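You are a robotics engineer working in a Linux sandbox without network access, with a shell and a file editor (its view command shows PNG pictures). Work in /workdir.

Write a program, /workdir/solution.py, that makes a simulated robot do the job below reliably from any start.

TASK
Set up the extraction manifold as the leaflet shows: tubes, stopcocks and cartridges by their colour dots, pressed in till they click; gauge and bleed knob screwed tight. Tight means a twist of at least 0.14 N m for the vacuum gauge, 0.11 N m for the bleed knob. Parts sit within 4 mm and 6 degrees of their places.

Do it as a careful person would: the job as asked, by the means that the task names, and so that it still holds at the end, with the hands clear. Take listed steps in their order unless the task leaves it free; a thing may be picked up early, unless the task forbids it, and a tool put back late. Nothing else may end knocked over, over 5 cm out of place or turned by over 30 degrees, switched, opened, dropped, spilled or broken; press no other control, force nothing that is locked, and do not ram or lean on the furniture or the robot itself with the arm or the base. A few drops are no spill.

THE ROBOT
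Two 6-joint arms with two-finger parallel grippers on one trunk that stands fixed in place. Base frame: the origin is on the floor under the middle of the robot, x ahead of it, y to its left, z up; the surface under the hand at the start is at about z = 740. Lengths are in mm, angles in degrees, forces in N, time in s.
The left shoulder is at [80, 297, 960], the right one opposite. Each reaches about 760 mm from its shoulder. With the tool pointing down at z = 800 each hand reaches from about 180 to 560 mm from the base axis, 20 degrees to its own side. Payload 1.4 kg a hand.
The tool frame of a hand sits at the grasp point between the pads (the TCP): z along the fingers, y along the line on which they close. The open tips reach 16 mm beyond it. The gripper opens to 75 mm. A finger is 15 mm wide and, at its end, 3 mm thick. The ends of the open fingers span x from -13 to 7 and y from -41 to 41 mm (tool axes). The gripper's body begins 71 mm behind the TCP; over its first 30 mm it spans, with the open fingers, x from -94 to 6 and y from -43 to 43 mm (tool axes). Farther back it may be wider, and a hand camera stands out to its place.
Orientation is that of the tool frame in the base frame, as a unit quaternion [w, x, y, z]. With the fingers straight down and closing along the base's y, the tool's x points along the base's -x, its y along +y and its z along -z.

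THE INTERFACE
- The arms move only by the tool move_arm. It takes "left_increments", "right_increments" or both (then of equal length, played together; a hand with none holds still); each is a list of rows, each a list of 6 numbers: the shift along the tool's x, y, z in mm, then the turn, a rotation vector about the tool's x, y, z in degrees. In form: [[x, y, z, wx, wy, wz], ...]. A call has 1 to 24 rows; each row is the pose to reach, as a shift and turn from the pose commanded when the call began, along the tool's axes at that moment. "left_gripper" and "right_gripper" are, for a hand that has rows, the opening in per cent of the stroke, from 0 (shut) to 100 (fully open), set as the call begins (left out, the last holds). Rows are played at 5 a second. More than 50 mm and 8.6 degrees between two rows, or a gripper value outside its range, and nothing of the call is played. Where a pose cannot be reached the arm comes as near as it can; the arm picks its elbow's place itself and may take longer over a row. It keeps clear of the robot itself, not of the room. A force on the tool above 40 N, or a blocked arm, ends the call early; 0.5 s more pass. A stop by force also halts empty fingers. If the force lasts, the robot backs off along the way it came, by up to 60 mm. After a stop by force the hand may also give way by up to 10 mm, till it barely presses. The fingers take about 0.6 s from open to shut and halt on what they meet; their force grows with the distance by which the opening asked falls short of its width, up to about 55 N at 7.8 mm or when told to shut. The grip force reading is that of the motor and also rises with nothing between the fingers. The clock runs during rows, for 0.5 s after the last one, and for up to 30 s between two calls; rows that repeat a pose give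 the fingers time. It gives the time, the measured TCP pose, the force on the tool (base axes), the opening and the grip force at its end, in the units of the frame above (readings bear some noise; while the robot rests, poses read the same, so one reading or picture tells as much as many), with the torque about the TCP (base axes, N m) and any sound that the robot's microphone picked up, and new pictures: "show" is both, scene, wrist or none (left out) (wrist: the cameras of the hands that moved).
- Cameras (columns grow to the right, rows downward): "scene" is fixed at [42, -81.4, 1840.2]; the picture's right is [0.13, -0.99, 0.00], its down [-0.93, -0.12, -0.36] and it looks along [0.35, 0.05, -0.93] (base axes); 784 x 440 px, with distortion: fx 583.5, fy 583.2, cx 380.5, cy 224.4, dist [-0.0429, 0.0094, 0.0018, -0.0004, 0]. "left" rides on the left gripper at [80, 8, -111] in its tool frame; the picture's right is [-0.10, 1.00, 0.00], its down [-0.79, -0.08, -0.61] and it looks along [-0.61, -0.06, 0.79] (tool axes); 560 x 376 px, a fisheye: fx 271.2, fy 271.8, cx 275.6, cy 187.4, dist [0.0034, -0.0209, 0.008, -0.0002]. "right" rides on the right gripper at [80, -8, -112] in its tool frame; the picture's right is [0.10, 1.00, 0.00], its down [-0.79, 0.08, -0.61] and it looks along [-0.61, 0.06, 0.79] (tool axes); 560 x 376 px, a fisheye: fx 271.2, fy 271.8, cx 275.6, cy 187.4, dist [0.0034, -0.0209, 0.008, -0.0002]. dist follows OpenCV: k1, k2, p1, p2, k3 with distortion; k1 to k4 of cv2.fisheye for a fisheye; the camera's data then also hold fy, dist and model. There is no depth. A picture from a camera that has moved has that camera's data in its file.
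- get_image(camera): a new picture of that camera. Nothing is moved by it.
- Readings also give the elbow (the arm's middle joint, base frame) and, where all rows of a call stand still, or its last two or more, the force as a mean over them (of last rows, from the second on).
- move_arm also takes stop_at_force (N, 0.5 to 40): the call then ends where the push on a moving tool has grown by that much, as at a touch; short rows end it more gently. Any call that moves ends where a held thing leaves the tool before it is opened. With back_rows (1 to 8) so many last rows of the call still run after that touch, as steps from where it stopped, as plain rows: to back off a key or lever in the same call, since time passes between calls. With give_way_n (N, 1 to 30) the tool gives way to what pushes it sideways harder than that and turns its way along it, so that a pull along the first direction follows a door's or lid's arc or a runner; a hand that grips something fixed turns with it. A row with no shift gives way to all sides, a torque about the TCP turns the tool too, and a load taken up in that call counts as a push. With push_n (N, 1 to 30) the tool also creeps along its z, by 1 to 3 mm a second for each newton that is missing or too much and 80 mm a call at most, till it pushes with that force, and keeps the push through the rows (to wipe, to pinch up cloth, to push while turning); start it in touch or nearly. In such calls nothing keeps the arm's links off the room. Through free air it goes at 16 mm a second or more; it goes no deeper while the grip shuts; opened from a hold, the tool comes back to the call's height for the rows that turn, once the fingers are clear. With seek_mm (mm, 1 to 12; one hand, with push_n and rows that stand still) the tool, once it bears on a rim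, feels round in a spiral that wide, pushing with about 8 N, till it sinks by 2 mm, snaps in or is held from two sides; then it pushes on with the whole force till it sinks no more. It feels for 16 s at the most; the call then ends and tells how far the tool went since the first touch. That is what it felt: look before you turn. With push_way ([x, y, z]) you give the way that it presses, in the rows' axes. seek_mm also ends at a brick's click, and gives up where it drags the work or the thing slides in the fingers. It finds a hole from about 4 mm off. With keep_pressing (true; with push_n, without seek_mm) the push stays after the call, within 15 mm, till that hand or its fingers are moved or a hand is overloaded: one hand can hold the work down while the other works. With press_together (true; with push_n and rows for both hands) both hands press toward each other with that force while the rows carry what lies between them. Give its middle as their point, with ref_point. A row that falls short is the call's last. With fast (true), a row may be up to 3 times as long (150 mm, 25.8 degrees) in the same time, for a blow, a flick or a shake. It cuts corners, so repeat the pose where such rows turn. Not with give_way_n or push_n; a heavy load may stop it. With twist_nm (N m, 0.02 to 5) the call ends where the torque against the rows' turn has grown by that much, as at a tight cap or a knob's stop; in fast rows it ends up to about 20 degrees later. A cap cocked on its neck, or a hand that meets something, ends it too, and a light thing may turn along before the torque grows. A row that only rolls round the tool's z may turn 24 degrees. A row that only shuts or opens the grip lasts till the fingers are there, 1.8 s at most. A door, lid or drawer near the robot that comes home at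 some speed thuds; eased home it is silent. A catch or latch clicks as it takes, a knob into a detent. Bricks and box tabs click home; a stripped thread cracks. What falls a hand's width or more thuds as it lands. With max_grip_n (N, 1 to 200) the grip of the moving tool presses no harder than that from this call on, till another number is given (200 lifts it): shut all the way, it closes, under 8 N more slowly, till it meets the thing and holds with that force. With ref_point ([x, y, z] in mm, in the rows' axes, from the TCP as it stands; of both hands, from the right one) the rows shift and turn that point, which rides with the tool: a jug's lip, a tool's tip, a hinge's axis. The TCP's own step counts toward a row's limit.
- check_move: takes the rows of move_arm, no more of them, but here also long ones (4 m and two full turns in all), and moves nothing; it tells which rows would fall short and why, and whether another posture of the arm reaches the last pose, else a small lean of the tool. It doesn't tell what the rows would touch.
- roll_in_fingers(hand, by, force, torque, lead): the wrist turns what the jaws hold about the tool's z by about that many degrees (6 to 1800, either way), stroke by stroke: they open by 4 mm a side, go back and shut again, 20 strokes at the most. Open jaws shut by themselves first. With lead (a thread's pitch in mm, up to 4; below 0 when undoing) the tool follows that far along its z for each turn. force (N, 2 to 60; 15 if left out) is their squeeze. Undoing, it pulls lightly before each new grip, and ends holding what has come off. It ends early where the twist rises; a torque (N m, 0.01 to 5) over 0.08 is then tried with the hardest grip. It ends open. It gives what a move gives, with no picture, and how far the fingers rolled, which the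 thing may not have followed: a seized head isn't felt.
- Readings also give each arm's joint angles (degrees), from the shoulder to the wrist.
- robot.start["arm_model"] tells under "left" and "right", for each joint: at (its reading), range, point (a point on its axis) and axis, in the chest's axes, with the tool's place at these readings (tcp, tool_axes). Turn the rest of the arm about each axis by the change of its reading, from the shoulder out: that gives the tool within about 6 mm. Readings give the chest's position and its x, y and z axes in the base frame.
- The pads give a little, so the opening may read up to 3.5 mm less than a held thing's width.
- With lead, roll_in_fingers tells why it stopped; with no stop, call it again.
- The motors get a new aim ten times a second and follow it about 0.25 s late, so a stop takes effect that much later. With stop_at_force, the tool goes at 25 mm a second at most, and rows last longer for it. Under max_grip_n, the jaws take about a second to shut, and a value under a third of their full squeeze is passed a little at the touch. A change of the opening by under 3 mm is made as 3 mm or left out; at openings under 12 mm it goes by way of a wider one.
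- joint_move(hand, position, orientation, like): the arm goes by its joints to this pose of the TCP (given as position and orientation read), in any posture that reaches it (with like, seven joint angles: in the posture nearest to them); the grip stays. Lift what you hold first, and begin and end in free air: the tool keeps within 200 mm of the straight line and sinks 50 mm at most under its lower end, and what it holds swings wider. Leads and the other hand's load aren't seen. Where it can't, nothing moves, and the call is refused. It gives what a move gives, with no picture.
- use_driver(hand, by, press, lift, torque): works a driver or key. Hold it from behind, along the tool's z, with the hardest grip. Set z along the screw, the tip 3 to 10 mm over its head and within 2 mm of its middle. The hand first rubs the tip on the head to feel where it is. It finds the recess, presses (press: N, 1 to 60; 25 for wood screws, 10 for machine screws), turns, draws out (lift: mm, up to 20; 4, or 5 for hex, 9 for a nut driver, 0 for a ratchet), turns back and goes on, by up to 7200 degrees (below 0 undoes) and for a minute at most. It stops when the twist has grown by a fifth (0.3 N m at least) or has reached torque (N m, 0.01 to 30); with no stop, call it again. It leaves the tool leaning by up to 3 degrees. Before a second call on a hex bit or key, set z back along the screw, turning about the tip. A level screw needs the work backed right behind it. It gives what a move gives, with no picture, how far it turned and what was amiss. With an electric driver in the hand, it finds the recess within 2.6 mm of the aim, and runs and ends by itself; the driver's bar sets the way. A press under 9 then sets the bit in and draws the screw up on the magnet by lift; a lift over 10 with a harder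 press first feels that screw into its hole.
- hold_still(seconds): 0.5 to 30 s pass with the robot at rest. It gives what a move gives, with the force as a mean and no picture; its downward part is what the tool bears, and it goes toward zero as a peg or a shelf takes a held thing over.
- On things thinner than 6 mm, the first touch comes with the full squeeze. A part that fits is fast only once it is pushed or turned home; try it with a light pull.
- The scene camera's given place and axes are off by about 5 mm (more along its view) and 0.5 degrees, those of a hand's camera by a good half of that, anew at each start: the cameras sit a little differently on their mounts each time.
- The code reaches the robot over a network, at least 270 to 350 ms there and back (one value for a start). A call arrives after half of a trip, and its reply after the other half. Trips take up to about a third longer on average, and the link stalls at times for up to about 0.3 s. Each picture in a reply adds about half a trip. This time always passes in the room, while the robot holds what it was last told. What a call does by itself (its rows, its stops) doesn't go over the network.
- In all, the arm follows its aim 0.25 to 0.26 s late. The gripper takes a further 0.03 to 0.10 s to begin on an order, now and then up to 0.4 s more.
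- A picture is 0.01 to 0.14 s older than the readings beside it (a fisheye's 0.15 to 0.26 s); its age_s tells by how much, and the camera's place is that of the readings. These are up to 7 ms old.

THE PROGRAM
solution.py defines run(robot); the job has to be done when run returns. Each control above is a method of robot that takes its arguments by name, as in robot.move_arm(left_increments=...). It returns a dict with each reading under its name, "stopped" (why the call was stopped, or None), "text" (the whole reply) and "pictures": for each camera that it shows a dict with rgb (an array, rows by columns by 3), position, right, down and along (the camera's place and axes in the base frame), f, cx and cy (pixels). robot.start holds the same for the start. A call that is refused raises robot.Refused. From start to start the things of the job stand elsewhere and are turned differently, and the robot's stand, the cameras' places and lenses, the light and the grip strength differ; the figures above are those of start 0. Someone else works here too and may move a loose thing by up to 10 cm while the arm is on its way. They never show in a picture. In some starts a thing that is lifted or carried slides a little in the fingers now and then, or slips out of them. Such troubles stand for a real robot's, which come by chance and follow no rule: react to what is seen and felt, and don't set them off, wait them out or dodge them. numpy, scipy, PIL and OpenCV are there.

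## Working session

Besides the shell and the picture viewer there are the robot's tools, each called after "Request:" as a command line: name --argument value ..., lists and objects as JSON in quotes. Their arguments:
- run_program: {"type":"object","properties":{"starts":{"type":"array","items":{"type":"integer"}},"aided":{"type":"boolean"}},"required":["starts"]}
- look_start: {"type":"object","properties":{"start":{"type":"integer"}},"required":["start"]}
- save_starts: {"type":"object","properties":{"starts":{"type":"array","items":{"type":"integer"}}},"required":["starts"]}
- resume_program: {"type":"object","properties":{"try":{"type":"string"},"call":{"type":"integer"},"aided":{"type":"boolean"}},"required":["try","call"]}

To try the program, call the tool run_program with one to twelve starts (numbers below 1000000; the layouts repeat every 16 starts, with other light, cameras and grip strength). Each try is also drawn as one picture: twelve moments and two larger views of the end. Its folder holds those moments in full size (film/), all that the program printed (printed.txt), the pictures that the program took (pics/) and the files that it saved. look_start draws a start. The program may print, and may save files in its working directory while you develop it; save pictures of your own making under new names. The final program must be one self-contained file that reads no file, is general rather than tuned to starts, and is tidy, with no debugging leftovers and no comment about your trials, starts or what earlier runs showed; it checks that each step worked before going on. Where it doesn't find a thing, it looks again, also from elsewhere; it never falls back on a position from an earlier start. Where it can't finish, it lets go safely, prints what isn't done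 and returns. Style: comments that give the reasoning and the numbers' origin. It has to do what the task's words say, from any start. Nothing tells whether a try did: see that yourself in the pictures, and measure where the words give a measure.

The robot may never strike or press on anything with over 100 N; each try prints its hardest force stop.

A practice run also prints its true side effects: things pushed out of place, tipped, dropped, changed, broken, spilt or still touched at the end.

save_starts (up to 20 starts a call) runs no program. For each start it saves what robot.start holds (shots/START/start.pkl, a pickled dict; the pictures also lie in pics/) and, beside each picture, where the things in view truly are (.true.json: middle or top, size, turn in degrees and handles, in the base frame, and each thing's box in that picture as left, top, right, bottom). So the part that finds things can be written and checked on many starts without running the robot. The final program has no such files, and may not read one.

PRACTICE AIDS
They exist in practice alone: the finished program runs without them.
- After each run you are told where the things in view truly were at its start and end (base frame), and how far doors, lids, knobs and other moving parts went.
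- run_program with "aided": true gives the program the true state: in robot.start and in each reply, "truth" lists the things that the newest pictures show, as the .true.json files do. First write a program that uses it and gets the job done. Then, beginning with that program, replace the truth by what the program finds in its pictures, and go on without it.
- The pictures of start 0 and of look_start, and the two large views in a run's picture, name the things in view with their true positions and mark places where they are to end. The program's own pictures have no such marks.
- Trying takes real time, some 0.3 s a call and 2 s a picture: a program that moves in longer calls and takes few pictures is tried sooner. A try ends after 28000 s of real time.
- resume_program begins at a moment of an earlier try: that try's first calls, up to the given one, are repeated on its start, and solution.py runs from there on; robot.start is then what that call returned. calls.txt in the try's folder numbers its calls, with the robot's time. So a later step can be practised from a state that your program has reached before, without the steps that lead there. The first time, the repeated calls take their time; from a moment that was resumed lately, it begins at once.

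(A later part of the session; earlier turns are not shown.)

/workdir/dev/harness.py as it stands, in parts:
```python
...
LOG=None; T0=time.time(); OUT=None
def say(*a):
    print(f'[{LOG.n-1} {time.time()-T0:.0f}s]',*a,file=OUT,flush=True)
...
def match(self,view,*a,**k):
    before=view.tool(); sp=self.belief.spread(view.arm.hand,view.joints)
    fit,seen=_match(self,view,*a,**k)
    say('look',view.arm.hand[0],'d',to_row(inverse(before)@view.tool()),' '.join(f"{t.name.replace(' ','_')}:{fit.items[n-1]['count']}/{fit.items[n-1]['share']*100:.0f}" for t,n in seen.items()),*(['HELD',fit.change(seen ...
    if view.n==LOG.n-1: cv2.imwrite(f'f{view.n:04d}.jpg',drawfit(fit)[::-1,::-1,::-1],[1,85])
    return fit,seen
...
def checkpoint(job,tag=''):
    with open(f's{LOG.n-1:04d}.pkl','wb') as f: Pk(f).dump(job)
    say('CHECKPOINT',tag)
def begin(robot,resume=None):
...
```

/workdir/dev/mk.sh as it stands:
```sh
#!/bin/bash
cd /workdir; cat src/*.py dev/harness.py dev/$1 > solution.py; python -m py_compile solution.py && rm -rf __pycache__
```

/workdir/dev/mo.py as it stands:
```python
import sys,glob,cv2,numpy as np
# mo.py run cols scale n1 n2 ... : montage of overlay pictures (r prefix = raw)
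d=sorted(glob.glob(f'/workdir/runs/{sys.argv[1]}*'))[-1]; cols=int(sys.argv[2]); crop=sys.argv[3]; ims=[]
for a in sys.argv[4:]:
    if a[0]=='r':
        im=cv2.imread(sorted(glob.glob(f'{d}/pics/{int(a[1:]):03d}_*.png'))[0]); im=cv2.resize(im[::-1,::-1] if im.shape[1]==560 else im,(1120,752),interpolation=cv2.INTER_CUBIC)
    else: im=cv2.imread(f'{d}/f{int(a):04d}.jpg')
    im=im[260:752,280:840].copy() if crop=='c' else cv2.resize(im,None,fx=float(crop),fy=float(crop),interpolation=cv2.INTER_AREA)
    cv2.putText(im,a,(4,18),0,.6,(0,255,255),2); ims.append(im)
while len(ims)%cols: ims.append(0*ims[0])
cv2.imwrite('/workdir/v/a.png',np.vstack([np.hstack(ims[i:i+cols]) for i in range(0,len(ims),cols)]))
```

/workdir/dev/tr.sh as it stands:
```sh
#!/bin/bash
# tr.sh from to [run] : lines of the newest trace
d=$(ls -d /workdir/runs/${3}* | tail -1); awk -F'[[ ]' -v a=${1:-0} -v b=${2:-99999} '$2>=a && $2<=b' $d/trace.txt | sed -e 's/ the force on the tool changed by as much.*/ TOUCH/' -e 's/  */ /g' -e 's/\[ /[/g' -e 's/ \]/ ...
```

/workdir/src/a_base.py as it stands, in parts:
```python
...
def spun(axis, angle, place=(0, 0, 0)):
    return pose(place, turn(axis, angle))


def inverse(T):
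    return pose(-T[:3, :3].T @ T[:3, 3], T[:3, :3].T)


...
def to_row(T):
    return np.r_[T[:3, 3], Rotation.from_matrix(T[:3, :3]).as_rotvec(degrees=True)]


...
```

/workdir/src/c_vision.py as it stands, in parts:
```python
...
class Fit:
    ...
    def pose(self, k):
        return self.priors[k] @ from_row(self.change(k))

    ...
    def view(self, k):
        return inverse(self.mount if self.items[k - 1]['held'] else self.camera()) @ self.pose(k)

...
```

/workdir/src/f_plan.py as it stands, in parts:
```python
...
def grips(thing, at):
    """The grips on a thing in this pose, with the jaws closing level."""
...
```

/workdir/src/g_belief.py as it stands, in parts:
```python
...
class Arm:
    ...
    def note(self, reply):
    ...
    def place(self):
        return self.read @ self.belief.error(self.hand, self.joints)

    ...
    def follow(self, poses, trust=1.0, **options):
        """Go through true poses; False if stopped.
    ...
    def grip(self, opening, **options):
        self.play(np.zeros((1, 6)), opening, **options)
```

```bash
cd /workdir/dev && W=220 ./tr.sh 73 140 014 | cut -c1-200; cat ../runs/014_start1/calls.txt | tail -5
```

```text
[74 2s] r 1 d [-0.3 -1.6 -0.6] err [-0.3 -1.6 -0.6] 0.3 at [313. -65.6 799.1] F [1.4 1.2 -0.2] T [3 -2 -2] gap 53.8 {open: 54.0}
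[75 3s] r 4 d [0.5 0.1 29.8] err [0.5 0.7 -0.1] 0.2 at [313.6 -64.9 828.9] F [0.6 -0.3 -0.4] T [3 3 4] gap 53.8 
[75 4s] right (60, 29, 4) 160 30
[76 6s] r 6 d [-28.9 -29. 68.9] err [1.6 0.8 -0.6] 0.3 at [284.4 -92.7 898.3] F [0.8 2. -0.7] T [1 -3 0] gap 53.8 
[77 9s] r 23 d [29. 25.9 -37.1] err [0. -0.1 0.] 0.3 at [311.8 -67. 864.6] F [0.7 1.3 -0.1] T [-6 2 3] gap 53.8 
[78 10s] r 4 d [0.2 -0.2 -34.3] err [0.1 -0.5 0.6] 0.2 at [311.9 -67.3 830.2] F [0.4 0.8 0.1] T [1 -5 -4] gap 50.9 {open: 52.0}
[79 11s] look r d [-0.3 -1.7 0. -0.3 0.1 -0.5] tank:39/93 leaflet:33/94
[80 12s] r 4 d [-1.9 1.3 -19.6] err [0.2 0.1 -0.3] 0.6 at [311.9 -66.6 811.4] F [-1. 0.1 1.2] T [-1 -1 1] gap 50.9 
[81 13s] r 3 d [-0.9 0.2 -12.9] err [-0.7 0.3 -1.2] 0.5 at [311. -66.5 798.5] F [-1. -0.4 1.] T [-1 2 -5] gap 50.9 {stop_at_force: 10}
[81 13s] CHECKPOINT 
[82 14s] look r d [0.4 -0.2 0.5 0.1 0.1 0.] tank:14/93 leaflet:31/86
[82 14s] CHECKPOINT 
[82 14s] depth -6.100399497636204 18
[83 15s] r 1 d [-0.4 0.3 -0.6] err [-0.9 0.4 -0.9] 0.5 at [311.1 -66.3 798.1] F [-1. 1. -0.5] T [3 -3 0] gap 41.4 {max_grip_n: 12, open: 0.0}
[84 18s] r 6 d [-1.5 0.8 2.1] err [-1.3 -0.4 -1.] 0.1 at [308.8 -66.3 798.6] F [-1. -1.7 1.] T [-5 -12 1] gap 41.2 {twist_nm: 0.2}
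[84 18s] turned -29.9666737266506
[85 20s] r 1 d [0.8 0.5 1.1] err [-0.5 0.1 0.1] 0.2 at [309.6 -65.7 799.7] F [-0.1 -0.1 -0.6] T [0 0 -3] gap 52.4 {open: 52.0}
[86 21s] r 5 d [1.6 -1. -0.6] err [0.3 0.8 1.1] 0.6 at [312. -66. 800.7] F [-0.1 0.3 -1.3] T [-6 -2 0] gap 52.4 
[87 23s] r 1 d [0.5 -0.1 0.] err [0.8 0.7 1.1] 0.7 at [312.5 -66.1 800.7] F [0.9 1.7 0.] T [1 -13 -5] gap 41.6 {max_grip_n: 12, open: 0.0}
[88 26s] r 6 d [-2.4 1.4 1.] err [-0.8 0.4 0.5] 0.2 at [309.3 -65.5 800.2] F [-4.9 -4.4 4.2] T [-1 -6 3] gap 41.6 {twist_nm: 0.2}
[88 26s] turned -29.920609224359385
[89 29s] r 1 d [-0.1 -0.1 0.1] err [-0.9 0.3 0.6] 0.5 at [309.2 -65.5 800.3] F [1. 0.2 -0.5] T [-3 -2 2] gap 52.4 {open: 52.0}
[90 30s] r 5 d [1.6 -1.5 -2.] err [-0.1 0.5 0.2] 0.7 at [311.6 -66.3 799.9] F [-1.2 -0.1 -0.9] T [1 0 -1] gap 52.4 
[91 32s] r 1 d [0.2 0. 0.] err [0.1 0.5 0.2] 0.8 at [311.8 -66.3 799.8] F [-0.8 0.9 0.4] T [-2 0 -2] gap 41.2 {max_grip_n: 12, open: 0.0}
[92 35s] r 6 d [-2.3 1.3 1.7] err [-1.4 0.1 0.3] 0.1 at [308.7 -65.7 799.9] F [-3.1 -4.3 3.4] T [2 0 5] gap 41.2 {twist_nm: 0.2}
[92 35s] turned -30.080498210113902
[93 38s] r 1 d [0. -0.1 0.] err [-1.4 -0. 0.3] 0.2 at [308.7 -65.8 799.9] F [0.4 -0.2 0.8] T [-5 3 -2] gap 52.4 {open: 52.0}
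[94 39s] r 5 d [2.3 -2.2 -1.5] err [0.1 -0.5 0.4] 0.5 at [311.8 -67.3 800.1] F [-0.4 -0.1 -0.1] T [-1 -1 -4] gap 52.4 
[95 40s] look r d [0.3 -0.3 -0.7 -0. -0. 0.] tank:14/78 leaflet:32/89
[95 40s] CHECKPOINT 
[95 40s] depth -6.1181847758819 14
[96 42s] r 1 d [0.3 -0.4 0.2] err [-0.4 0. 0.8] 0.5 at [311.3 -67.6 800.5] F [0.6 0.9 -0.7] T [3 2 3] gap 41.0 {max_grip_n: 12, open: 0.0}
[97 45s] r 6 d [-1.2 2.5 0.4] err [-1.1 0.1 -0.4] 0.3 at [309.1 -65.7 799.3] F [-3.8 -3.6 5.7] T [-4 1 4] gap 41.0 {twist_nm: 0.2}
[97 45s] turned -30.26089521366595
[98 48s] r 1 d [-0.1 -0.1 0.1] err [-1.2 -0. -0.3] 0.1 at [309. -65.8 799.4] F [-0.3 -1. 0.4] T [0 0 5] gap 52.0 {open: 52.0}
[99 49s] r 5 d [1.6 -1.3 -1.8] err [-0. 0.2 -0.4] 0.5 at [311.6 -66.5 799.2] F [-0.9 0. 1.] T [-1 -1 -3] gap 52.0 
[100 51s] r 1 d [0.6 0.2 0.6] err [0.6 0.4 0.2] 0.6 at [312.2 -66.3 799.8] F [-0.4 1. 0.8] T [0 -6 -4] gap 41.6 {max_grip_n: 12, open: 0.0}
[101 55s] r 6 d [-1.7 1.8 1.5] err [-0.7 0.7 0.] 0.2 at [309.5 -65.1 799.6] F [-1.1 -2.1 3.1] T [3 5 1] gap 41.0 {twist_nm: 0.2}
[101 55s] turned -30.07053574101856
[102 56s] r 1 d [0.2 -0.1 0.] err [-0.5 0.6 0.] 0.2 at [309.7 -65.2 799.7] F [-0.1 0.2 0.1] T [1 0 4] gap 52.0 {open: 52.0}
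[103 57s] r 5 d [0.7 -1.5 -1.8] err [-0.2 0.6 -0.1] 0.3 at [311.4 -66.1 799.5] F [-0.3 0.1 -1.1] T [4 -3 2] gap 52.0 
[104 58s] r 1 d [0.3 0.2 0.6] err [0.1 0.8 0.5] 0.4 at [311.7 -65.9 800.1] F [1.5 2.3 -0.7] T [-1 2 -4] gap 41.6 {max_grip_n: 12, open: 0.0}
[105 62s] r 6 d [0.1 0.9 1.7] err [0.6 0.2 0.5] 0.2 at [310.8 -65.6 800.2] F [0.2 -0.2 -1.4] T [1 -10 -3] gap 41.0 {twist_nm: 0.2}
[105 62s] turned -30.16550486314145
[106 63s] r 1 d [-1.3 0. -0.3] err [-0.7 0.2 0.2] 0.1 at [309.5 -65.6 799.9] F [0.6 -0.1 -1.2] T [-1 1 3] gap 52.4 {open: 52.0}
[107 64s] r 5 d [1.1 -1. -1.9] err [-0. 0.7 -0.] 0.6 at [311.6 -66. 799.6] F [-0.5 0.7 -1.] T [0 -4 -2] gap 52.4 
[108 65s] look r d [-0.2 0.9 0. -0.1 -0. -0.] tank:16/89 leaflet:31/86
[108 65s] CHECKPOINT 
[108 65s] depth -6.592972868687866 18
[109 67s] r 1 d [0.5 -0.6 0.4] err [0.9 0.1 0.8] 0.7 at [311.7 -66.3 800.5] F [-0.2 1. 0.] T [3 -3 -3] gap 41.6 {max_grip_n: 12, open: 0.0}
[110 70s] r 6 d [-1. 1.3 1.1] err [-0.2 0.4 0.2] 0.2 at [309.9 -65.4 799.9] F [-0.5 -1.5 2.6] T [-9 2 4] gap 41.8 {twist_nm: 0.2}
[110 70s] turned -29.897580049808106
[111 71s] r 1 d [0. 0.9 0.2] err [-0.2 1.3 0.4] 0.1 at [310. -64.5 800.1] F [0.9 -0.9 0.2] T [1 1 3] gap 51.7 {open: 52.0}
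[112 72s] r 5 d [0.3 -2.7 -1.7] err [-0.7 -0. 0.5] 0.6 at [311. -66.8 800.1] F [-0.5 -0.9 -2.] T [-1 1 0] gap 51.7 
[113 74s] r 1 d [0.3 0. -0.1] err [-0.4 -0. 0.4] 0.6 at [311.3 -66.8 800.] F [-0.6 1.3 -0.3] T [-3 -4 -7] gap 41.4 {max_grip_n: 12, open: 0.0}
[114 77s] r 6 d [-1.8 1.8 1.1] err [-1.4 0.4 -0.3] 0.4 at [308.7 -65.4 799.4] F [-3.6 -2.9 4.2] T [0 0 8] gap 41.4 {twist_nm: 0.2}
[114 77s] turned -29.796471063049726
[115 80s] r 1 d [-0.1 0. 0.2] err [-1.5 0.4 -0.1] 0.5 at [308.6 -65.4 799.6] F [0.3 -0.8 -0.4] T [5 1 0] gap 52.4 {open: 52.0}
[116 81s] r 5 d [2.2 -1. -1.8] err [-0.1 0.8 -0.1] 0.6 at [311.6 -66. 799.5] F [-0.2 1. -0.9] T [-2 0 -6] gap 52.4 
[117 83s] r 1 d [-0.2 0.3 0.3] err [-0.3 1.1 0.2] 0.5 at [311.4 -65.7 799.8] F [0.9 -0.3 0.4] T [0 11 -2] gap 40.9 {max_grip_n: 12, open: 0.0}
[118 86s] r 6 d [-1.7 0.1 1.5] err [-1.2 -0.2 -0.1] 0.5 at [308.9 -66. 799.6] F [-2.7 -1.4 3.5] T [-12 -2 4] gap 40.9 {twist_nm: 0.2}
[118 86s] turned -29.51896500229954
[119 89s] r 1 d [-0.1 0. 0.1] err [-1.3 -0.2 0.] 0.6 at [308.8 -66. 799.7] F [0.7 -0.2 0.2] T [-1 -4 2] gap 51.8 {open: 52.0}
[120 90s] r 5 d [1.7 -0.3 -1.6] err [-0.4 0.9 0.2] 0.6 at [311.3 -65.9 799.8] F [0.2 -0.1 0.1] T [-1 2 -1] gap 51.8 
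[121 91s] look r d [-0.2 -0.1 -0.2 -0. -0. -0.] tank:14/82 leaflet:30/83
[121 91s] CHECKPOINT 
[121 91s] depth -6.709373629447214 15
[122 93s] r 1 d [-0.6 0.3 -0.2] err [-0.5 1.2 0.3] 0.6 at [311.3 -65.7 800.1] F [-0.4 0.3 0.2] T [5 3 -4] gap 41.2 {max_grip_n: 12, open: 0.0}
[123 97s] r 6 d [-1.1 0.5 1.6] err [-0.9 0.2 0.3] 0.1 at [309.3 -65.6 800.] F [-2.6 -3.2 3.7] T [-3 0 -4] gap 41.2 {twist_nm: 0.2}
[123 97s] turned -29.923494725737964
[124 99s] r 1 d [-0.1 0.1 0.1] err [-1. 0.3 0.4] 0.3 at [309.2 -65.5 800.1] F [-0.1 -0.2 0.2] T [1 1 -4] gap 52.2 {open: 52.0}
[125 100s] r 5 d [0.9 -1.4 -2.8] err [-0.7 0.3 -0.6] 0.6 at [311. -66.5 799.] F [-0.7 -0.4 -0.3] T [-1 -4 -4] gap 52.2 
[126 101s] r 1 d [0.6 0.3 0.5] err [-0.1 0.6 -0.1] 0.6 at [311.6 -66.2 799.5] F [0.6 0.5 0.2] T [4 -2 -1] gap 41.6 {max_grip_n: 12, open: 0.0}
[127 104s] r 6 d [-1.2 1.3 1.1] err [-0.7 0.5 -0.8] 0.3 at [309.5 -65.3 798.8] F [-2.1 -2.9 4.] T [0 2 3] gap 41.6 {twist_nm: 0.2}
[127 104s] turned -30.292559814934705
[128 106s] r 1 d [-0.5 0.1 0.] err [-1.2 0.6 -0.8] 0.3 at [309. -65.2 798.8] F [0.1 0.9 0.1] T [0 -1 0] gap 51.7 {open: 52.0}
[129 107s] r 5 d [2.1 -1.4 -0.7] err [0.3 0.6 0.3] 0.6 at [312. -66.2 799.9] F [-0.4 -0.3 -1.4] T [-2 -1 -6] gap 51.7 
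[130 109s] r 1 d [-0.8 0.3 -0.4] err [-0.5 0.9 -0.1] 0.5 at [311.2 -65.9 799.5] F [0.5 0.8 0.2] T [-4 -3 2] gap 41.4 {max_grip_n: 12, open: 0.0}
[131 112s] r 6 d [-1.4 1.1 1.6] err [-1.3 0.6 -0.3] 0.2 at [308.9 -65.2 799.3] F [-3.6 -3.4 4.1] T [-1 -2 5] gap 41.2 {twist_nm: 0.2}
[131 112s] turned -29.95200764325131
[132 114s] r 1 d [-0.3 0. 0.1] err [-1.6 0.6 -0.2] 0.2 at [308.6 -65.2 799.4] F [-0.2 1.1 -0.1] T [0 -2 3] gap 52.4 {open: 52.0}
[133 115s] r 5 d [2.2 -1.2 -1.7] err [-0. 0.8 -0.1] 0.6 at [311.7 -66. 799.5] F [-1.4 0.2 0.7] T [-1 -1 -2] gap 52.4 
[134 116s] look r d [0.4 0.2 0.1 -0. 0. -0.] tank:13/76 leaflet:30/83
[134 116s] CHECKPOINT 
[134 116s] depth -6.919024754444081 11
[135 118s] r 1 d [-0.7 0.2 -0.4] err [-0.1 0.9 0.1] 0.6 at [311.3 -65.9 799.4] F [3.3 3.6 0.3] T [4 10 1] gap 41.0 {max_grip_n: 12, open: 0.0}
[136 122s] r 6 d [-1.5 1.2 1.1] err [-1.1 0.7 -0.8] 0.4 at [309.1 -65.1 798.9] F [-4.7 -3.7 7.1] T [-6 -4 3] gap 40.9 {twist_nm: 0.2}
[136 122s] turned -29.69829772164609
[137 124s] r 1 d [-0.3 0.2 0.2] err [-1.4 0.9 -0.6] 0.7 at [308.8 -64.9 799.1] F [0.9 0.4 0.3] T [2 0 3] gap 51.8 {open: 52.0}
[138 126s] r 5 d [1.8 -2.1 -1.] err [-0.4 0.1 0.1] 0.8 at [311.3 -66.6 799.7] F [-0.8 0.3 -2.] T [1 -3 -4] gap 51.8 
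[139 128s] r 1 d [0. 0.1 0.5] err [-0.4 0.2 0.6] 0.7 at [311.3 -66.5 800.2] F [0.7 0.3 0.] T [-4 3 2] gap 41.2 {max_grip_n: 12, open: 0.0}
[140 131s] r 6 d [-1.3 1.9 1.6] err [-0.9 0.8 0.5] 0.2 at [309.3 -64.9 800.1] F [-2.8 -2.9 5.1] T [-5 -2 7] gap 41.0 {twist_nm: 0.2}
[140 131s] turned -29.96229947080815
195 394.6 s move_arm
196 396.6 s move_arm
197 398.6 s move_arm
198 400.5 s move_arm
199 400.8 s get_image
```

```bash
cd /workdir/dev && W=220 ./tr.sh 141 240 014 | grep -E "depth|twist|look" | cut -c1-170; python mo.py 014 2 0.6 82 134 173 199
```

```text
[144 139s] r 6 d [-1. 0.9 1.5] err [-0.6 1. 0.2] 0.3 at [309.6 -64.8 799.8] F [-1.4 -2.8 3.5] T [-1 -1 3] gap 41.6 {twist_nm: 0.2}
[147 143s] look r d [-0.2 -0.1 -0. -0. -0. 0.] tank:12/71 leaflet:30/83
[147 143s] depth -7.35453962979409 12
[149 147s] r 6 d [-1.8 1. 1.1] err [-1.4 0.5 0.2] 0.2 at [308.8 -65.2 799.8] F [-3.2 -3.3 4.7] T [-2 0 9] gap 41.6 {twist_nm: 0.2}
[153 156s] r 6 d [-1.3 1.4 1.4] err [-1.3 0.7 0.3] 0.2 at [308.9 -65. 799.9] F [-4.4 -5.1 5.5] T [5 0 8] gap 40.9 {twist_nm: 0.2}
[157 165s] r 6 d [-1. 2. 2.] err [-0.8 0.7 0.6] 0.4 at [309.4 -65. 800.2] F [2.5 2.4 -2.2] T [-3 5 3] gap 41.0 {twist_nm: 0.2}
[160 171s] look r d [-0. -0.1 0.3 -0. 0. 0.] tank:15/83 leaflet:32/89
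[160 171s] depth -7.700667227495273 11
[162 176s] r 6 d [-1.2 1.9 1.8] err [-0.9 0.6 0.] 0.4 at [309.3 -65.2 799.7] F [-1.2 -1.7 1.7] T [2 3 7] gap 41.2 {twist_nm: 0.2}
[166 183s] r 6 d [-0.8 0.7 1.2] err [-0.9 0. 0.] 0.3 at [309.3 -65.8 799.7] F [-4.5 -4.6 5.1] T [-2 -4 1] gap 41.6 {twist_nm: 0.2}
[170 192s] r 6 d [-1.7 1.9 1.] err [-1. 0.9 0.] 0.2 at [309.2 -64.9 799.7] F [-5. -6.1 4.2] T [-1 -3 4] gap 41.6 {twist_nm: 0.2}
[173 196s] look r d [0.1 -0.1 -0.2 0. 0. -0.] tank:13/76 leaflet:31/86
[175 202s] r 6 d [-1.7 1.2 1.4] err [-1.3 0.2 -0.6] 0.2 at [308.9 -65.6 799.] F [-4.4 -5.1 7.1] T [2 -1 7] gap 41.0 {twist_nm: 0.2}
[179 211s] r 6 d [-1.4 1.9 2.1] err [-0.8 0.8 0.3] 0.2 at [309.4 -65. 799.9] F [0. 0.3 1.] T [-3 2 4] gap 41.0 {twist_nm: 0.2}
[183 218s] r 6 d [-1.5 1.1 1.6] err [-1.1 0.1 -0.1] 0.5 at [309.1 -65.7 799.6] F [-2.9 -2.9 4.1] T [-3 -1 3] gap 41.2 {twist_nm: 0.2}
[186 223s] look r d [-0.2 0.2 -0.1 -0. -0. -0.] tank:14/82 leaflet:31/86
[186 223s] depth -8.36149190731328 14
[188 227s] r 6 d [-0.1 1.5 1.1] err [0.4 0.8 -0.3] 0.3 at [310.5 -65. 799.3] F [-1.5 -0.3 1.2] T [-3 -2 0] gap 41.4 {twist_nm: 0.2}
[192 234s] r 6 d [-2.1 1.4 1.6] err [-1.9 -0.2 -0.4] 0.2 at [308.2 -66. 799.2] F [-5.9 -5. 6.1] T [-4 0 1] gap 41.2 {twist_nm: 0.2}
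[196 243s] r 6 d [-2.3 1.5 1.2] err [-1.7 -0.1 -0.8] 0.4 at [308.4 -65.9 798.8] F [-3. -3.4 4.8] T [-2 4 6] gap 41.2 {twist_nm: 0.2}
[199 247s] look r d [-0. 0. 0. 0. -0. 0.] 
```

View /workdir/v/a.png

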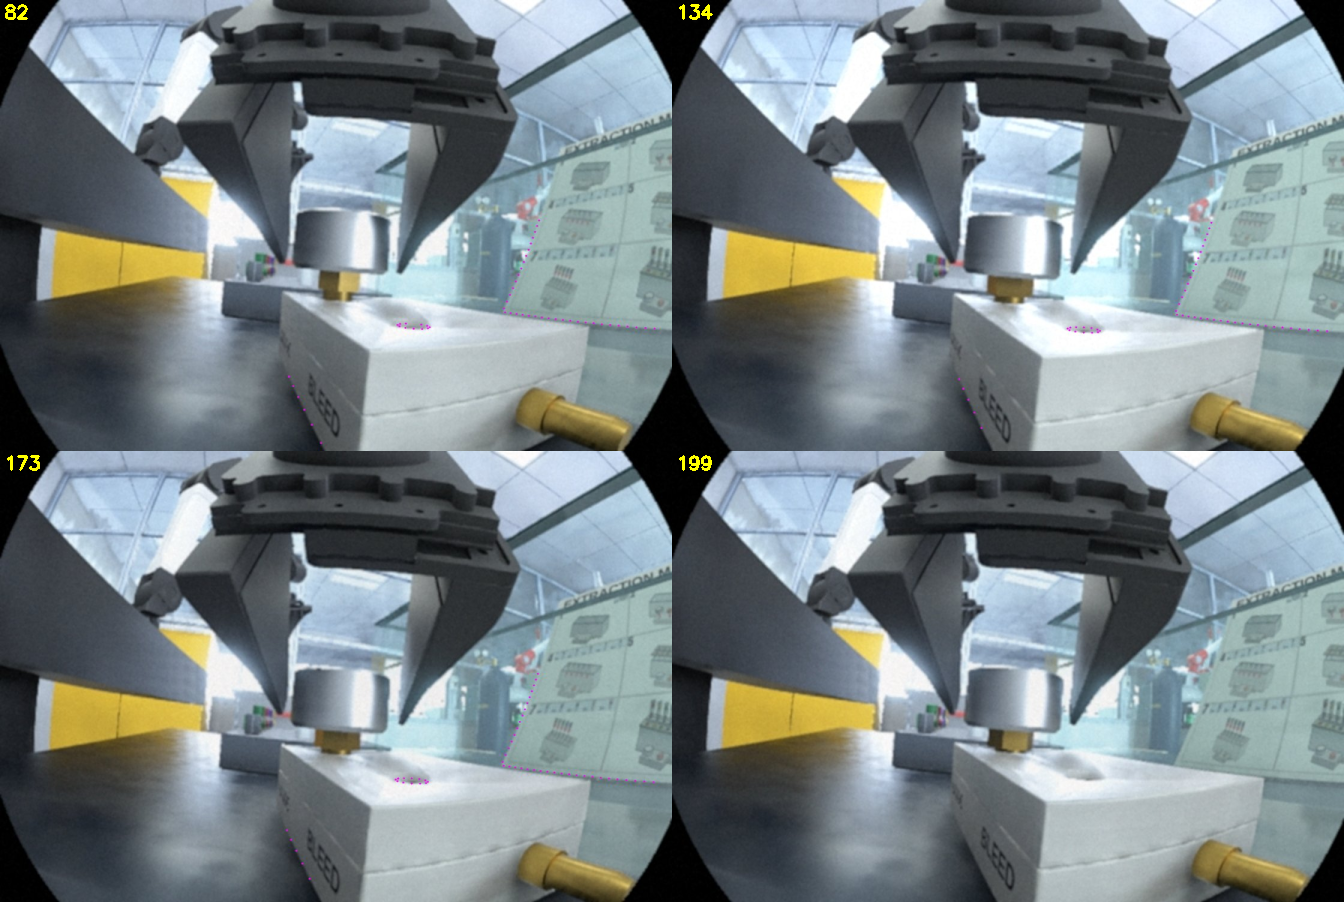

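```bash
cd /workdir && cat > dev/x5.py <<'E'
def run(robot):
    robot,job=begin(robot,('014',199)); w=job.world; t=w.gauge; arm=job.arms['right']
    try:
        g=[g for g in grips(t,t.pose) if g.key==(60,29,4) and g.azimuth==160][0]; ang=30; stops=0
        for k in range(40):
            arm.grip(0,max_grip_n=12)
            ok=arm.follow([t.pose@spun(2,-a)@g.frame for a in np.arange(5,ang+1,5)],0,twist_nm=0.2)
            now=to_row(inverse(t.pose)@arm.place()@inverse(g.frame))[5]; say('turned',now)
            if not ok:
                stops+=1; arm.note(robot.hold_still(seconds=1)); say('still',arm.torque,arm.force)
            arm.grip(52)
            if not ok: arm.note(robot.hold_still(seconds=1)); say('still',arm.torque,arm.force)
            arm.follow([t.pose@spun(2,a)@g.frame for a in np.linspace(now,0,int(-now/7)+2)[1:]],0)
            if k%4==3 or not ok: job.match(arm.view()); checkpoint(job)
            if stops>3: break
    except Exception: traceback.print_exc(file=sys.stdout)
E
dev/mk.sh x5.py
```

```text
(no output)
```

Request:
resume_program --try "014_start1" --call 199

```text
start 1: the program ran to its end; ended at 530 s after 79 calls; force stops 0; side effects: none; picture: runs/015_start1/film.png
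truly, at the start (base frame, mm): manifold rack middle [404.0, -276.0, 794.0], turned 4.0 degrees; manifold lid middle [564.0, -378.0, 761.0], turned -172.0 degrees; red collection tube middle [377.0, 203.0, 794.0], turned -95.0 degrees; yellow collection tube middle [369.0, 119.0, 794.0], turned -95.0 degrees; green collection tube middle [385.0, 286.0, 794.0], turned -95.0 degrees; blue collection tube middle [373.0, 161.0, 794.0], turned -95.0 degrees; purple collection tube middle [381.0, 245.0, 794.0], turned -95.0 degrees; red stopcock middle [275.0, 170.0, 779.0], turned -95.0 degrees; red extraction cartridge middle [334.0, 249.0, 781.0], turned -95.0 degrees; yellow stopcock middle [287.0, 296.0, 779.0], turned -95.0 degrees; yellow extraction cartridge middle [326.0, 166.0, 781.0], turned -95.0 degrees; green stopcock middle [271.0, 129.0, 779.0], turned -95.0 degrees; green extraction cartridge middle [330.0, 207.0, 781.0], turned -95.0 degrees; blue stopcock middle [283.0, 254.0, 779.0], turned -95.0 degrees; blue extraction cartridge middle [322.0, 124.0, 781.0], turned -95.0 degrees; purple stopcock middle [279.0, 212.0, 779.0], turned -95.0 degrees
truly, at the end (base frame, mm): manifold rack middle [404.0, -276.0, 794.0], turned 4.0 degrees; manifold lid middle [564.0, -378.0, 761.0], turned -172.0 degrees; red collection tube middle [377.0, 203.0, 794.0], turned -95.0 degrees; yellow collection tube middle [369.0, 119.0, 794.0], turned -95.0 degrees; green collection tube middle [385.0, 286.0, 794.0], turned -95.0 degrees; blue collection tube middle [373.0, 161.0, 794.0], turned -95.0 degrees; purple collection tube middle [381.0, 245.0, 794.0], turned -95.0 degrees; red stopcock middle [275.0, 170.0, 779.0], turned -95.0 degrees; red extraction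 cartridge middle [334.0, 249.0, 781.0], turned -95.0 degrees; yellow stopcock middle [287.0, 296.0, 779.0], turned -95.0 degrees; yellow extraction cartridge middle [326.0, 166.0, 781.0], turned -95.0 degrees; green stopcock middle [271.0, 129.0, 779.0], turned -95.0 degrees; green extraction cartridge middle [330.0, 207.0, 781.0], turned -95.0 degrees; blue stopcock middle [283.0, 254.0, 779.0], turned -95.0 degrees; blue extraction cartridge middle [322.0, 124.0, 781.0], turned -95.0 degrees; purple stopcock middle [279.0, 212.0, 779.0], turned -95.0 degrees
```

```bash
cd /workdir/dev && W=420 ./tr.sh 199 300 015 | grep -E "still|twist|turned" | cut -c1-400; cat ../runs/015_start1/printed.txt | head; python mo.py 015 2 c $(ls ../runs/015_start1/f0*.jpg | sed 's/.*f0//;s/.jpg//' | tail -6)
```

```text
[201 259s] r 6 d [-1.7 1.3 1.8] err [-0.8 0.8 -0.] 0.3 at [309.3 -65. 799.6] F [0.2 -0.9 0.9] T [-4 -6 5] gap 41.0 {twist_nm: 0.2}
[201 259s] turned -29.933720966135738
[205 267s] r 6 d [-1.3 0.9 1.8] err [-0.8 0.4 0.1] 0.2 at [309.3 -65.4 799.7] F [-2.8 -2.1 0.8] T [3 -5 -5] gap 41.4 {twist_nm: 0.2}
[205 267s] turned -30.156122822549317
[209 275s] r 6 d [-1.8 1.6 1.1] err [-1.7 0.3 -0.7] 0.2 at [308.4 -65.5 798.9] F [-3.4 -3.5 5.3] T [8 7 1] gap 41.6 {twist_nm: 0.2}
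[209 275s] turned -29.87739081451208
[213 283s] r 6 d [-2.2 1.5 1.7] err [-1.6 0.2 -0.6] 0.3 at [308.5 -65.6 799.] F [-1.3 -2.5 3.8] T [4 7 7] gap 41.0 {twist_nm: 0.2}
[213 283s] turned -29.88726438384705
[218 292s] r 6 d [-2. 1. 2.] err [-1.8 -0.5 -0.9] 0.6 at [308.3 -66.3 798.7] F [-1.8 0. -0.4] T [-4 -8 3] gap 41.0 {twist_nm: 0.2}
[218 292s] turned -29.816764393563044
[222 299s] r 6 d [-1.2 2.1 1.9] err [-0.8 0.8 -0.2] 0.3 at [309.3 -65. 799.4] F [-1.3 -1.6 1.9] T [4 1 5] gap 41.6 {twist_nm: 0.2}
[222 299s] turned -29.889553240585773
[226 306s] r 6 d [-1.5 0.8 1.5] err [-1.3 0.1 -0.6] 0.4 at [308.8 -65.7 799.] F [-6.7 -6.7 9.5] T [-2 -2 9] gap 41.2 {twist_nm: 0.2}
[226 306s] turned -29.673824560274483
[230 312s] r 6 d [-2. 1.6 1.6] err [-1.6 -0. -0.6] 0.5 at [308.5 -65.8 799.] F [-2.8 -1.9 4.6] T [4 4 0] gap 41.2 {twist_nm: 0.2}
[230 312s] turned -29.91937550622679
[235 322s] r 6 d [-1.8 2.1 1.6] err [-1.4 0.3 -0.8] 0.2 at [308.8 -65.5 798.9] F [0. 0. -0.5] T [2 -6 3] gap 41.0 {twist_nm: 0.2}
[235 322s] turned -29.822856616860616
[239 329s] r 6 d [-1.6 2. 1.5] err [-1. 0.6 -1.] 0.2 at [309.2 -65.2 798.7] F [-2.7 -3.9 5.2] T [3 2 -2] gap 41.0 {twist_nm: 0.2}
[239 329s] turned -30.04586615579458
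[243 339s] r 6 d [-1.5 1. 1.6] err [-1.2 0.5 -0.8] 0.3 at [309. -65.3 798.9] F [-0.6 -1. 0.4] T [-3 -4 6] gap 41.6 {twist_nm: 0.2}
[243 339s] turned -29.745637357205045
[247 348s] r 6 d [-1.4 0.8 2.1] err [-1.2 -0. -1.2] 0.8 at [309. -65.8 798.5] F [0. -2.2 -1.3] T [-4 -6 20] gap 41.6 {twist_nm: 0.2}
[247 348s] turned -29.21423946807676
[252 356s] r 6 d [-0.6 1. 0.3] err [-0.1 -0.3 -1.9] 26.6 at [310.8 -65.9 799.3] F [-0.5 1.4 0.] T [-3 -8 -14] gap 40.9 {twist_nm: 0.2} stopped in row 3 (right hand): the torque grew by the amount asked; the commanded pose is now the measured one
[252 356s] turned -3.05955145633816
[253 359s] still [-0. -0.1 -0.1] [0.4 0.6 -0.5]
[255 361s] still [0. 0. 0.] [0.3 0.1 -1.]
[259 368s] r 6 d [-0.1 0.6 0.4] err [0.2 -0.6 -0.8] 23.1 at [310.5 -65.8 800.4] F [-0.9 -0.4 0.2] T [1 -2 -21] gap 41.0 {twist_nm: 0.2} stopped in row 3 (right hand): the torque grew by the amount asked; the commanded pose is now the measured one
[259 368s] turned -6.642055060858817
[260 370s] still [-0. 0. -0.1] [-1.2 0.9 -0.3]
[262 372s] still [0. -0. -0.] [-0.3 0. -0.1]
[266 378s] r 6 d [0. 0.8 0.3] err [0.7 -1.1 -2.] 27.4 at [311.6 -66.4 799.5] F [-0.4 -0.1 0.1] T [-2 -3 -20] gap 41.2 {twist_nm: 0.2} stopped in row 3 (right hand): the torque grew by the amount asked; the commanded pose is now the measured one
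[266 378s] turned -2.3309075019484635
[267 381s] still [-0. 0. -0.1] [0.1 0.9 0.7]
[269 384s] still [0. -0. -0.1] [0.4 0. 0.4]
[273 390s] r 6 d [0. 1.4 1.] err [0.1 -0.3 -1.2] 19.7 at [310.8 -65.9 799.8] F [-2.3 0.6 0.] T [0 0 -9] gap 41.2 {twist_nm: 0.2} stopped in row 3 (right hand): the torque grew by the amount asked; the commanded pose is now the measured one
[273 390s] turned -10.001000835180097
[274 392s] still [0. 0. -0.1] [0.4 1.4 0.]
[276 394s] still [0. 0. 0.] [-0.7 -0.5 0.9]
```

View /workdir/v/a.png

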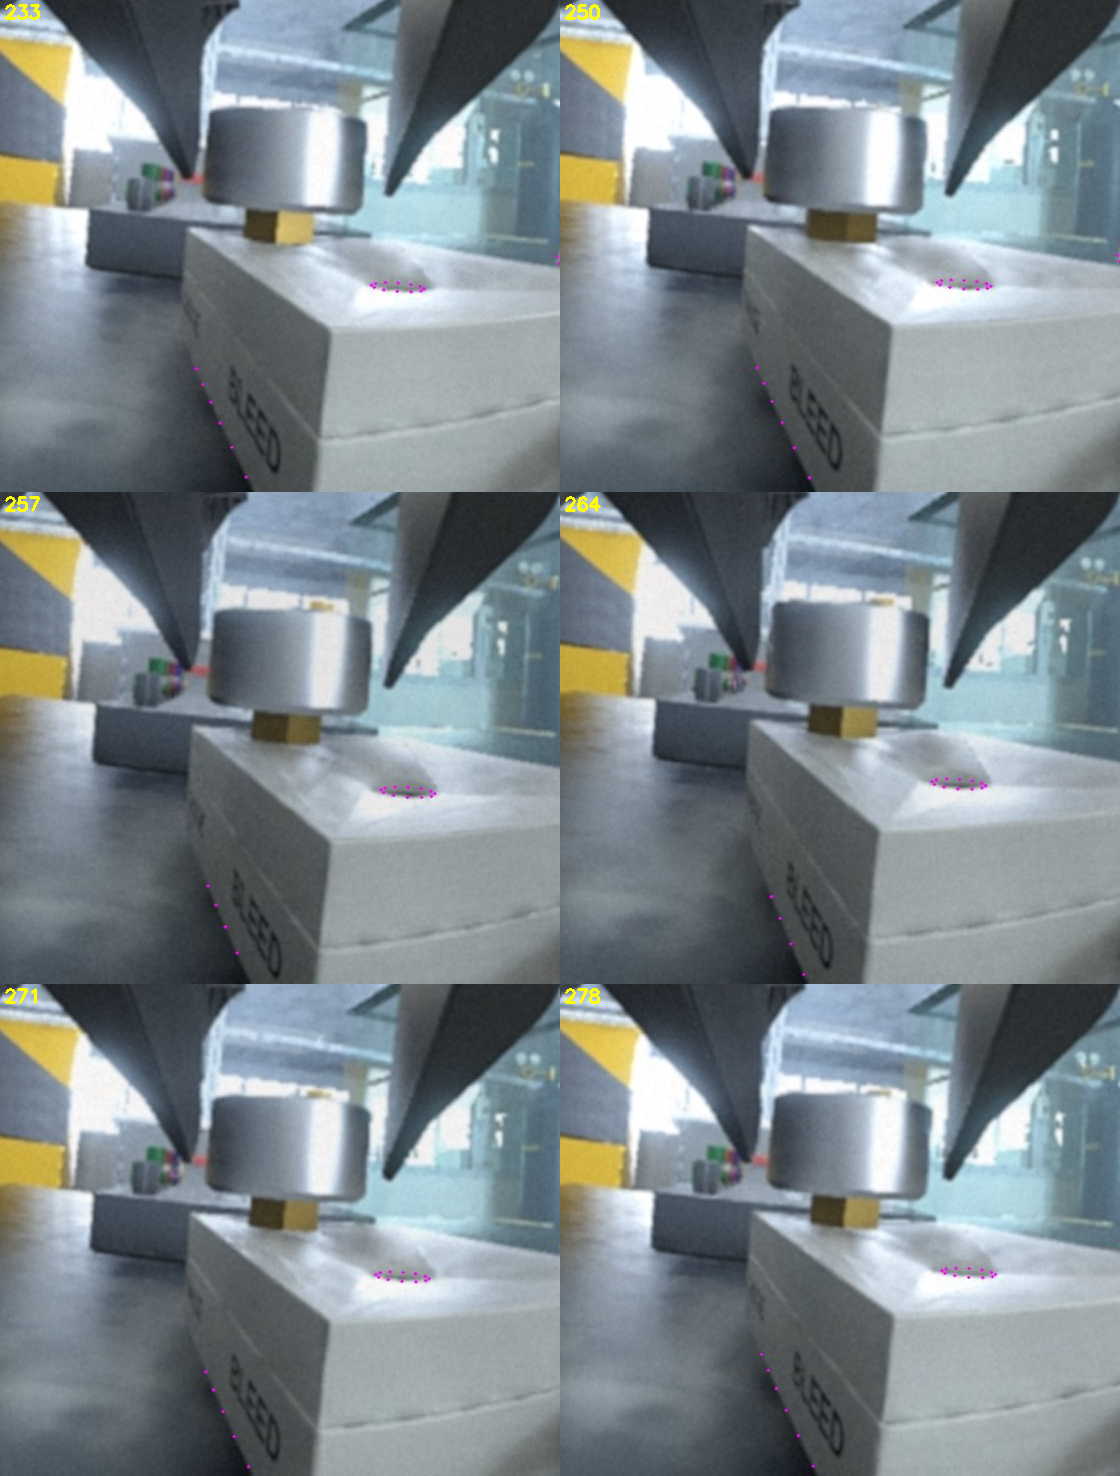

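```bash
cd /workdir && cat > dev/x5.py <<'E'
def run(robot):
    robot,job=begin(robot,('015',278)); w=job.world; t=w.gauge; arm=job.arms['right']
    try:
        g=[g for g in grips(t,t.pose) if g.key==(60,29,4) and g.azimuth==160][0]; ang=30; stops=0
        for force in (6,9,12,12,18,25,35,55,55,55):
            arm.grip(0,max_grip_n=force); out=[]
            for a in range(5,31,5):
                ok=arm.follow([t.pose@spun(2,-a+2.5)@g.frame,t.pose@spun(2,-a)@g.frame],0)
                now=to_row(inverse(t.pose)@arm.place()@inverse(g.frame))[5]; out.append(f'{now+a:.1f}:{arm.torque[2]:.2f}')
                if 'crack' in arm.text: out.append('CRACK')
            print(force,robot.last['right_finger_force'],*out)
            arm.grip(52)
            arm.follow([t.pose@spun(2,a)@g.frame for a in np.linspace(now,0,int(-now/7)+2)[1:]],0)
            job.match(arm.view()); print('pic',LOG.n-1)
    except Exception: traceback.print_exc(file=sys.stdout)
E
dev/mk.sh x5.py
```

```text
(no output)
```

Request:
resume_program --try "015_start1" --call 278

```text
start 1: the program ran to its end; ended at 658 s after 100 calls; force stops 0; side effects: none; picture: runs/016_start1/film.png
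truly, at the start (base frame, mm): manifold rack middle [404.0, -276.0, 794.0], turned 4.0 degrees; manifold lid middle [564.0, -378.0, 761.0], turned -172.0 degrees; red collection tube middle [377.0, 203.0, 794.0], turned -95.0 degrees; yellow collection tube middle [369.0, 119.0, 794.0], turned -95.0 degrees; green collection tube middle [385.0, 286.0, 794.0], turned -95.0 degrees; blue collection tube middle [373.0, 161.0, 794.0], turned -95.0 degrees; purple collection tube middle [381.0, 245.0, 794.0], turned -95.0 degrees; red stopcock middle [275.0, 170.0, 779.0], turned -95.0 degrees; red extraction cartridge middle [334.0, 249.0, 781.0], turned -95.0 degrees; yellow stopcock middle [287.0, 296.0, 779.0], turned -95.0 degrees; yellow extraction cartridge middle [326.0, 166.0, 781.0], turned -95.0 degrees; green stopcock middle [271.0, 129.0, 779.0], turned -95.0 degrees; green extraction cartridge middle [330.0, 207.0, 781.0], turned -95.0 degrees; blue stopcock middle [283.0, 254.0, 779.0], turned -95.0 degrees; blue extraction cartridge middle [322.0, 124.0, 781.0], turned -95.0 degrees; purple stopcock middle [279.0, 212.0, 779.0], turned -95.0 degrees
truly, at the end (base frame, mm): manifold rack middle [404.0, -276.0, 794.0], turned 4.0 degrees; manifold lid middle [564.0, -378.0, 761.0], turned -172.0 degrees; red collection tube middle [377.0, 203.0, 794.0], turned -95.0 degrees; yellow collection tube middle [369.0, 119.0, 794.0], turned -95.0 degrees; green collection tube middle [385.0, 286.0, 794.0], turned -95.0 degrees; blue collection tube middle [373.0, 161.0, 794.0], turned -95.0 degrees; purple collection tube middle [381.0, 245.0, 794.0], turned -95.0 degrees; red stopcock middle [275.0, 170.0, 779.0], turned -95.0 degrees; red extraction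 cartridge middle [334.0, 249.0, 781.0], turned -95.0 degrees; yellow stopcock middle [287.0, 296.0, 779.0], turned -95.0 degrees; yellow extraction cartridge middle [326.0, 166.0, 781.0], turned -95.0 degrees; green stopcock middle [271.0, 129.0, 779.0], turned -95.0 degrees; green extraction cartridge middle [330.0, 207.0, 781.0], turned -95.0 degrees; blue stopcock middle [283.0, 254.0, 779.0], turned -95.0 degrees; blue extraction cartridge middle [322.0, 124.0, 781.0], turned -95.0 degrees; purple stopcock middle [279.0, 212.0, 779.0], turned -95.0 degrees
6 4.8 0.5:0.02 1.1:0.14 0.9:0.18 0.9:0.08 1.0:0.07 0.8:-0.01
pic 288
9 5.9 0.8:0.01 0.8:0.06 0.7:0.18 0.8:0.13 0.8:0.06 0.9:0.10
pic 298
12 10.1 0.9:-0.01 1.0:0.24 1.0:0.09 1.3:0.18 1.4:0.08 0.9:0.10
pic 308
12 11.0 0.8:0.02 1.3:0.28 1.1:0.23 0.9:0.17 1.2:0.14 0.9:0.12
pic 318
18 13.5 1.0:0.16 0.8:0.08 0.9:0.33 1.1:0.19 1.0:0.00 0.9:0.20
pic 328
25 22.7 0.8:0.12 1.2:0.41 1.3:0.46 1.2:0.28 1.1:0.23 1.6:0.25
pic 338
35 31.2 1.5:0.32 1.5:0.57 1.6:0.53 2.1:0.74 1.7:0.27 1.4:0.38
pic 348
55 56.0 1.1:0.62 1.9:1.03 2.5:1.03 2.4:0.90 2.6:0.40 2.1:0.29
pic 358
55 57.3 0.7:0.27 1.7:0.80 2.3:0.92 2.5:0.80 3.1:1.04 2.9:0.42
pic 368
55 56.5 1.8:0.62 2.1:0.30 2.9:0.76 3.3:0.91 3.4:0.84 3.1:0.70
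pic 378
```

```bash
cd /workdir/dev && W=420 ./tr.sh 338 380 016 | cut -c1-330 | grep -v look | tail -32; python - <<'E'
import cv2,numpy as np,glob
ims=[]
for n in (288,298,308,318,328,338,348,358,368,378):
    im=cv2.imread(f'/workdir/runs/016_start1/f{n:04d}.jpg')[340:540,450:700]; im=cv2.resize(im,None,fx=1.2,fy=1.2); cv2.putText(im,str(n),(4,18),0,.6,(0,255,255),2); ims.append(im)
cv2.imwrite('/workdir/v/a.png',np.vstack([np.hstack(ims[:5]),np.hstack(ims[5:])]))
E
```

```text
[343 268s] r 2 d [0.3 1.1 0.5] err [-0.7 1.6 0.2] 2.3 at [310. -64.5 799.8] F [7.7 4.6 -6.8] T [9 25 74] gap 41.0 
[344 270s] r 2 d [-1. -0.9 0.3] err [-1.5 0.4 0.2] 1.8 at [308.9 -65.5 799.9] F [2.9 1.1 0.] T [-4 6 27] gap 40.9 
[345 272s] r 2 d [0.1 0.7 0.2] err [-1.3 0.8 0.1] 1.4 at [308.9 -64.9 799.8] F [3.2 -0.3 0.2] T [5 13 38] gap 40.7 
[346 273s] r 1 d [0.2 -0.1 -0.7] err [-1.1 0.7 -0.6] 1.0 at [309.1 -65. 799.1] F [-0.2 -0.2 0.] T [-2 1 3] gap 51.7 {open: 52.0}
[347 275s] r 5 d [1.7 -3.8 -1.4] err [-0.3 -0.9 -0.2] 0.4 at [311.4 -67.6 799.4] F [-1.4 0.5 -0.1] T [-2 -4 -1] gap 51.7 
[349 278s] r 1 d [-1.2 0.5 -0.7] err [-0.9 -0.5 -0.1] 0.5 at [310.9 -67. 799.4] F [-0.8 0.8 1.2] T [0 -5 -6] gap 40.7 {max_grip_n: 55, open: 0.0}
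[350 280s] r 2 d [-1.6 0.2 0.3] err [-2.2 -0.6 -0.2] 1.1 at [309.2 -67.1 799.5] F [1.4 -5.9 3.7] T [9 33 62] gap 40.5 
[351 283s] r 2 d [-0.2 0.4 0.2] err [-2.2 -0.6 -0.3] 2.1 at [309. -67. 799.4] F [2. -4.7 1.] T [4 42 103] gap 40.7 
[352 285s] r 2 d [-0.2 1.2 0.3] err [-2.3 0.2 -0.3] 2.7 at [308.7 -66.1 799.5] F [5.8 -0.6 -0.2] T [-4 39 103] gap 40.9 
[353 287s] r 2 d [0.4 1.5 0.6] err [-1.8 1.3 0.] 2.4 at [308.9 -64.8 799.7] F [6. 0.8 -2.5] T [8 44 90] gap 40.9 
[354 289s] r 2 d [-0.4 0.5 0.3] err [-2.1 1.5 0.] 2.7 at [308.4 -64.5 799.8] F [2.8 2.6 -5.8] T [1 -10 40] gap 40.9 
[355 291s] r 2 d [-0.1 0.1 0.3] err [-2. 1.3 0.1] 2.1 at [308.2 -64.5 799.8] F [0.9 0. 0.3] T [-1 5 29] gap 40.7 
[356 292s] r 1 d [1. -0.7 0.] err [-1. 0.6 0.1] 0.7 at [309.1 -65.2 799.7] F [0.5 -0.4 -0.3] T [1 3 0] gap 51.7 {open: 52.0}
[357 293s] r 4 d [0.4 -2.7 -2.3] err [-1.5 0.1 -0.5] 0.3 at [310.2 -66.5 799.1] F [-1.3 -0.8 0.2] T [3 -1 -4] gap 51.7 
[359 296s] r 1 d [-1.1 0.4 -0.8] err [-2.3 0.4 -0.8] 0.6 at [312.4 -67.3 799.1] F [-3. 0. 1.5] T [-5 -18 -27] gap 40.9 {max_grip_n: 55, open: 0.0}
[360 299s] r 2 d [-2. 1.2 0.7] err [-1.2 -0. -0.2] 0.8 at [310.2 -66.7 799.5] F [0.9 -1.2 2.] T [-18 9 27] gap 40.7 
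[361 301s] r 2 d [0. 0.3 0.4] err [-1.5 -0.2 -0.1] 1.8 at [309.8 -66.7 799.6] F [4.8 -0.5 0.3] T [1 44 80] gap 40.5 
[362 303s] r 2 d [0.1 1.2 0.] err [-1.7 0.6 -0.4] 2.5 at [309.4 -65.7 799.3] F [4.6 -4.9 1.7] T [3 38 92] gap 40.7 
[363 305s] r 2 d [-0.1 1. 0.4] err [-2.1 1.4 -0.3] 2.7 at [308.7 -64.9 799.4] F [6.3 2.7 -0.1] T [4 39 80] gap 40.9 
[364 308s] r 2 d [-1.2 1.7 0.4] err [-3.6 2.9 -0.2] 3.2 at [307. -63.2 799.5] F [6.1 2. -0.9] T [2 40 104] gap 40.9 
[365 310s] r 2 d [-0.5 -0.3 0.2] err [-4.2 2.4 -0.3] 2.8 at [306.1 -63.4 799.4] F [1.6 -0.6 0.9] T [-8 7 42] gap 40.9 
[366 312s] r 1 d [2.6 -2.5 0.2] err [-1.6 -0.1 -0.1] 0.8 at [308.5 -65.9 799.6] F [0.6 0. 1.2] T [3 0 -1] gap 51.8 {open: 52.0}
[367 314s] r 4 d [-0.7 -2.3 -1.8] err [-1. -0.3 -0.1] 0.3 at [310.6 -67.1 799.6] F [-0.8 -0.2 -0.2] T [2 -2 -3] gap 51.8 
[369 317s] r 1 d [-2.2 0.6 -0.5] err [-2.8 0.3 -0.3] 0.7 at [308.5 -66.3 799.2] F [1.3 0.6 0.2] T [6 17 12] gap 40.9 {max_grip_n: 55, open: 0.0}
[370 319s] r 2 d [-1.5 -0.3 0.4] err [-4.6 -0.5 -0.3] 1.8 at [306.8 -67. 799.4] F [3.1 0.4 -1.3] T [-1 32 62] gap 40.9 
[371 321s] r 2 d [-0.3 0.5 -0.1] err [-5.1 -0.5 -0.7] 2.1 at [306.1 -66.9 799.] F [-2.7 -6.8 6.8] T [4 -3 30] gap 40.7 
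[372 324s] r 2 d [0.1 1.2 0.3] err [-5.3 0.4 -0.7] 2.9 at [305.8 -65.9 799.1] F [-0.1 -6.5 5.5] T [5 20 76] gap 40.5 
[373 326s] r 2 d [0.5 1.6 0.3] err [-5. 1.7 -0.7] 3.3 at [305.8 -64.5 799.] F [-0.8 -6.6 2.9] T [13 19 91] gap 40.7 
[374 328s] r 2 d [0.5 1.2 0.4] err [-4.7 2.7 -0.6] 3.4 at [305.8 -63.3 799.1] F [1.6 -3. 0.8] T [1 24 84] gap 40.9 
[375 331s] r 2 d [0.6 0.9 0.] err [-4.3 3.4 -0.9] 3.2 at [306. -62.4 798.8] F [-0.5 -3. 3.8] T [0 16 70] gap 40.9 
[376 332s] r 1 d [1.9 -2.2 0.2] err [-2.4 1.2 -0.7] 1.2 at [307.8 -64.6 799.] F [-0.8 -0.4 0.1] T [-1 3 4] gap 51.8 {open: 52.0}
[377 334s] r 4 d [0.1 -3.3 -0.9] err [-1.3 0. 0.2] 0.2 at [310.4 -66.8 799.8] F [-0.2 -0.3 -1.1] T [2 0 1] gap 51.8 
```

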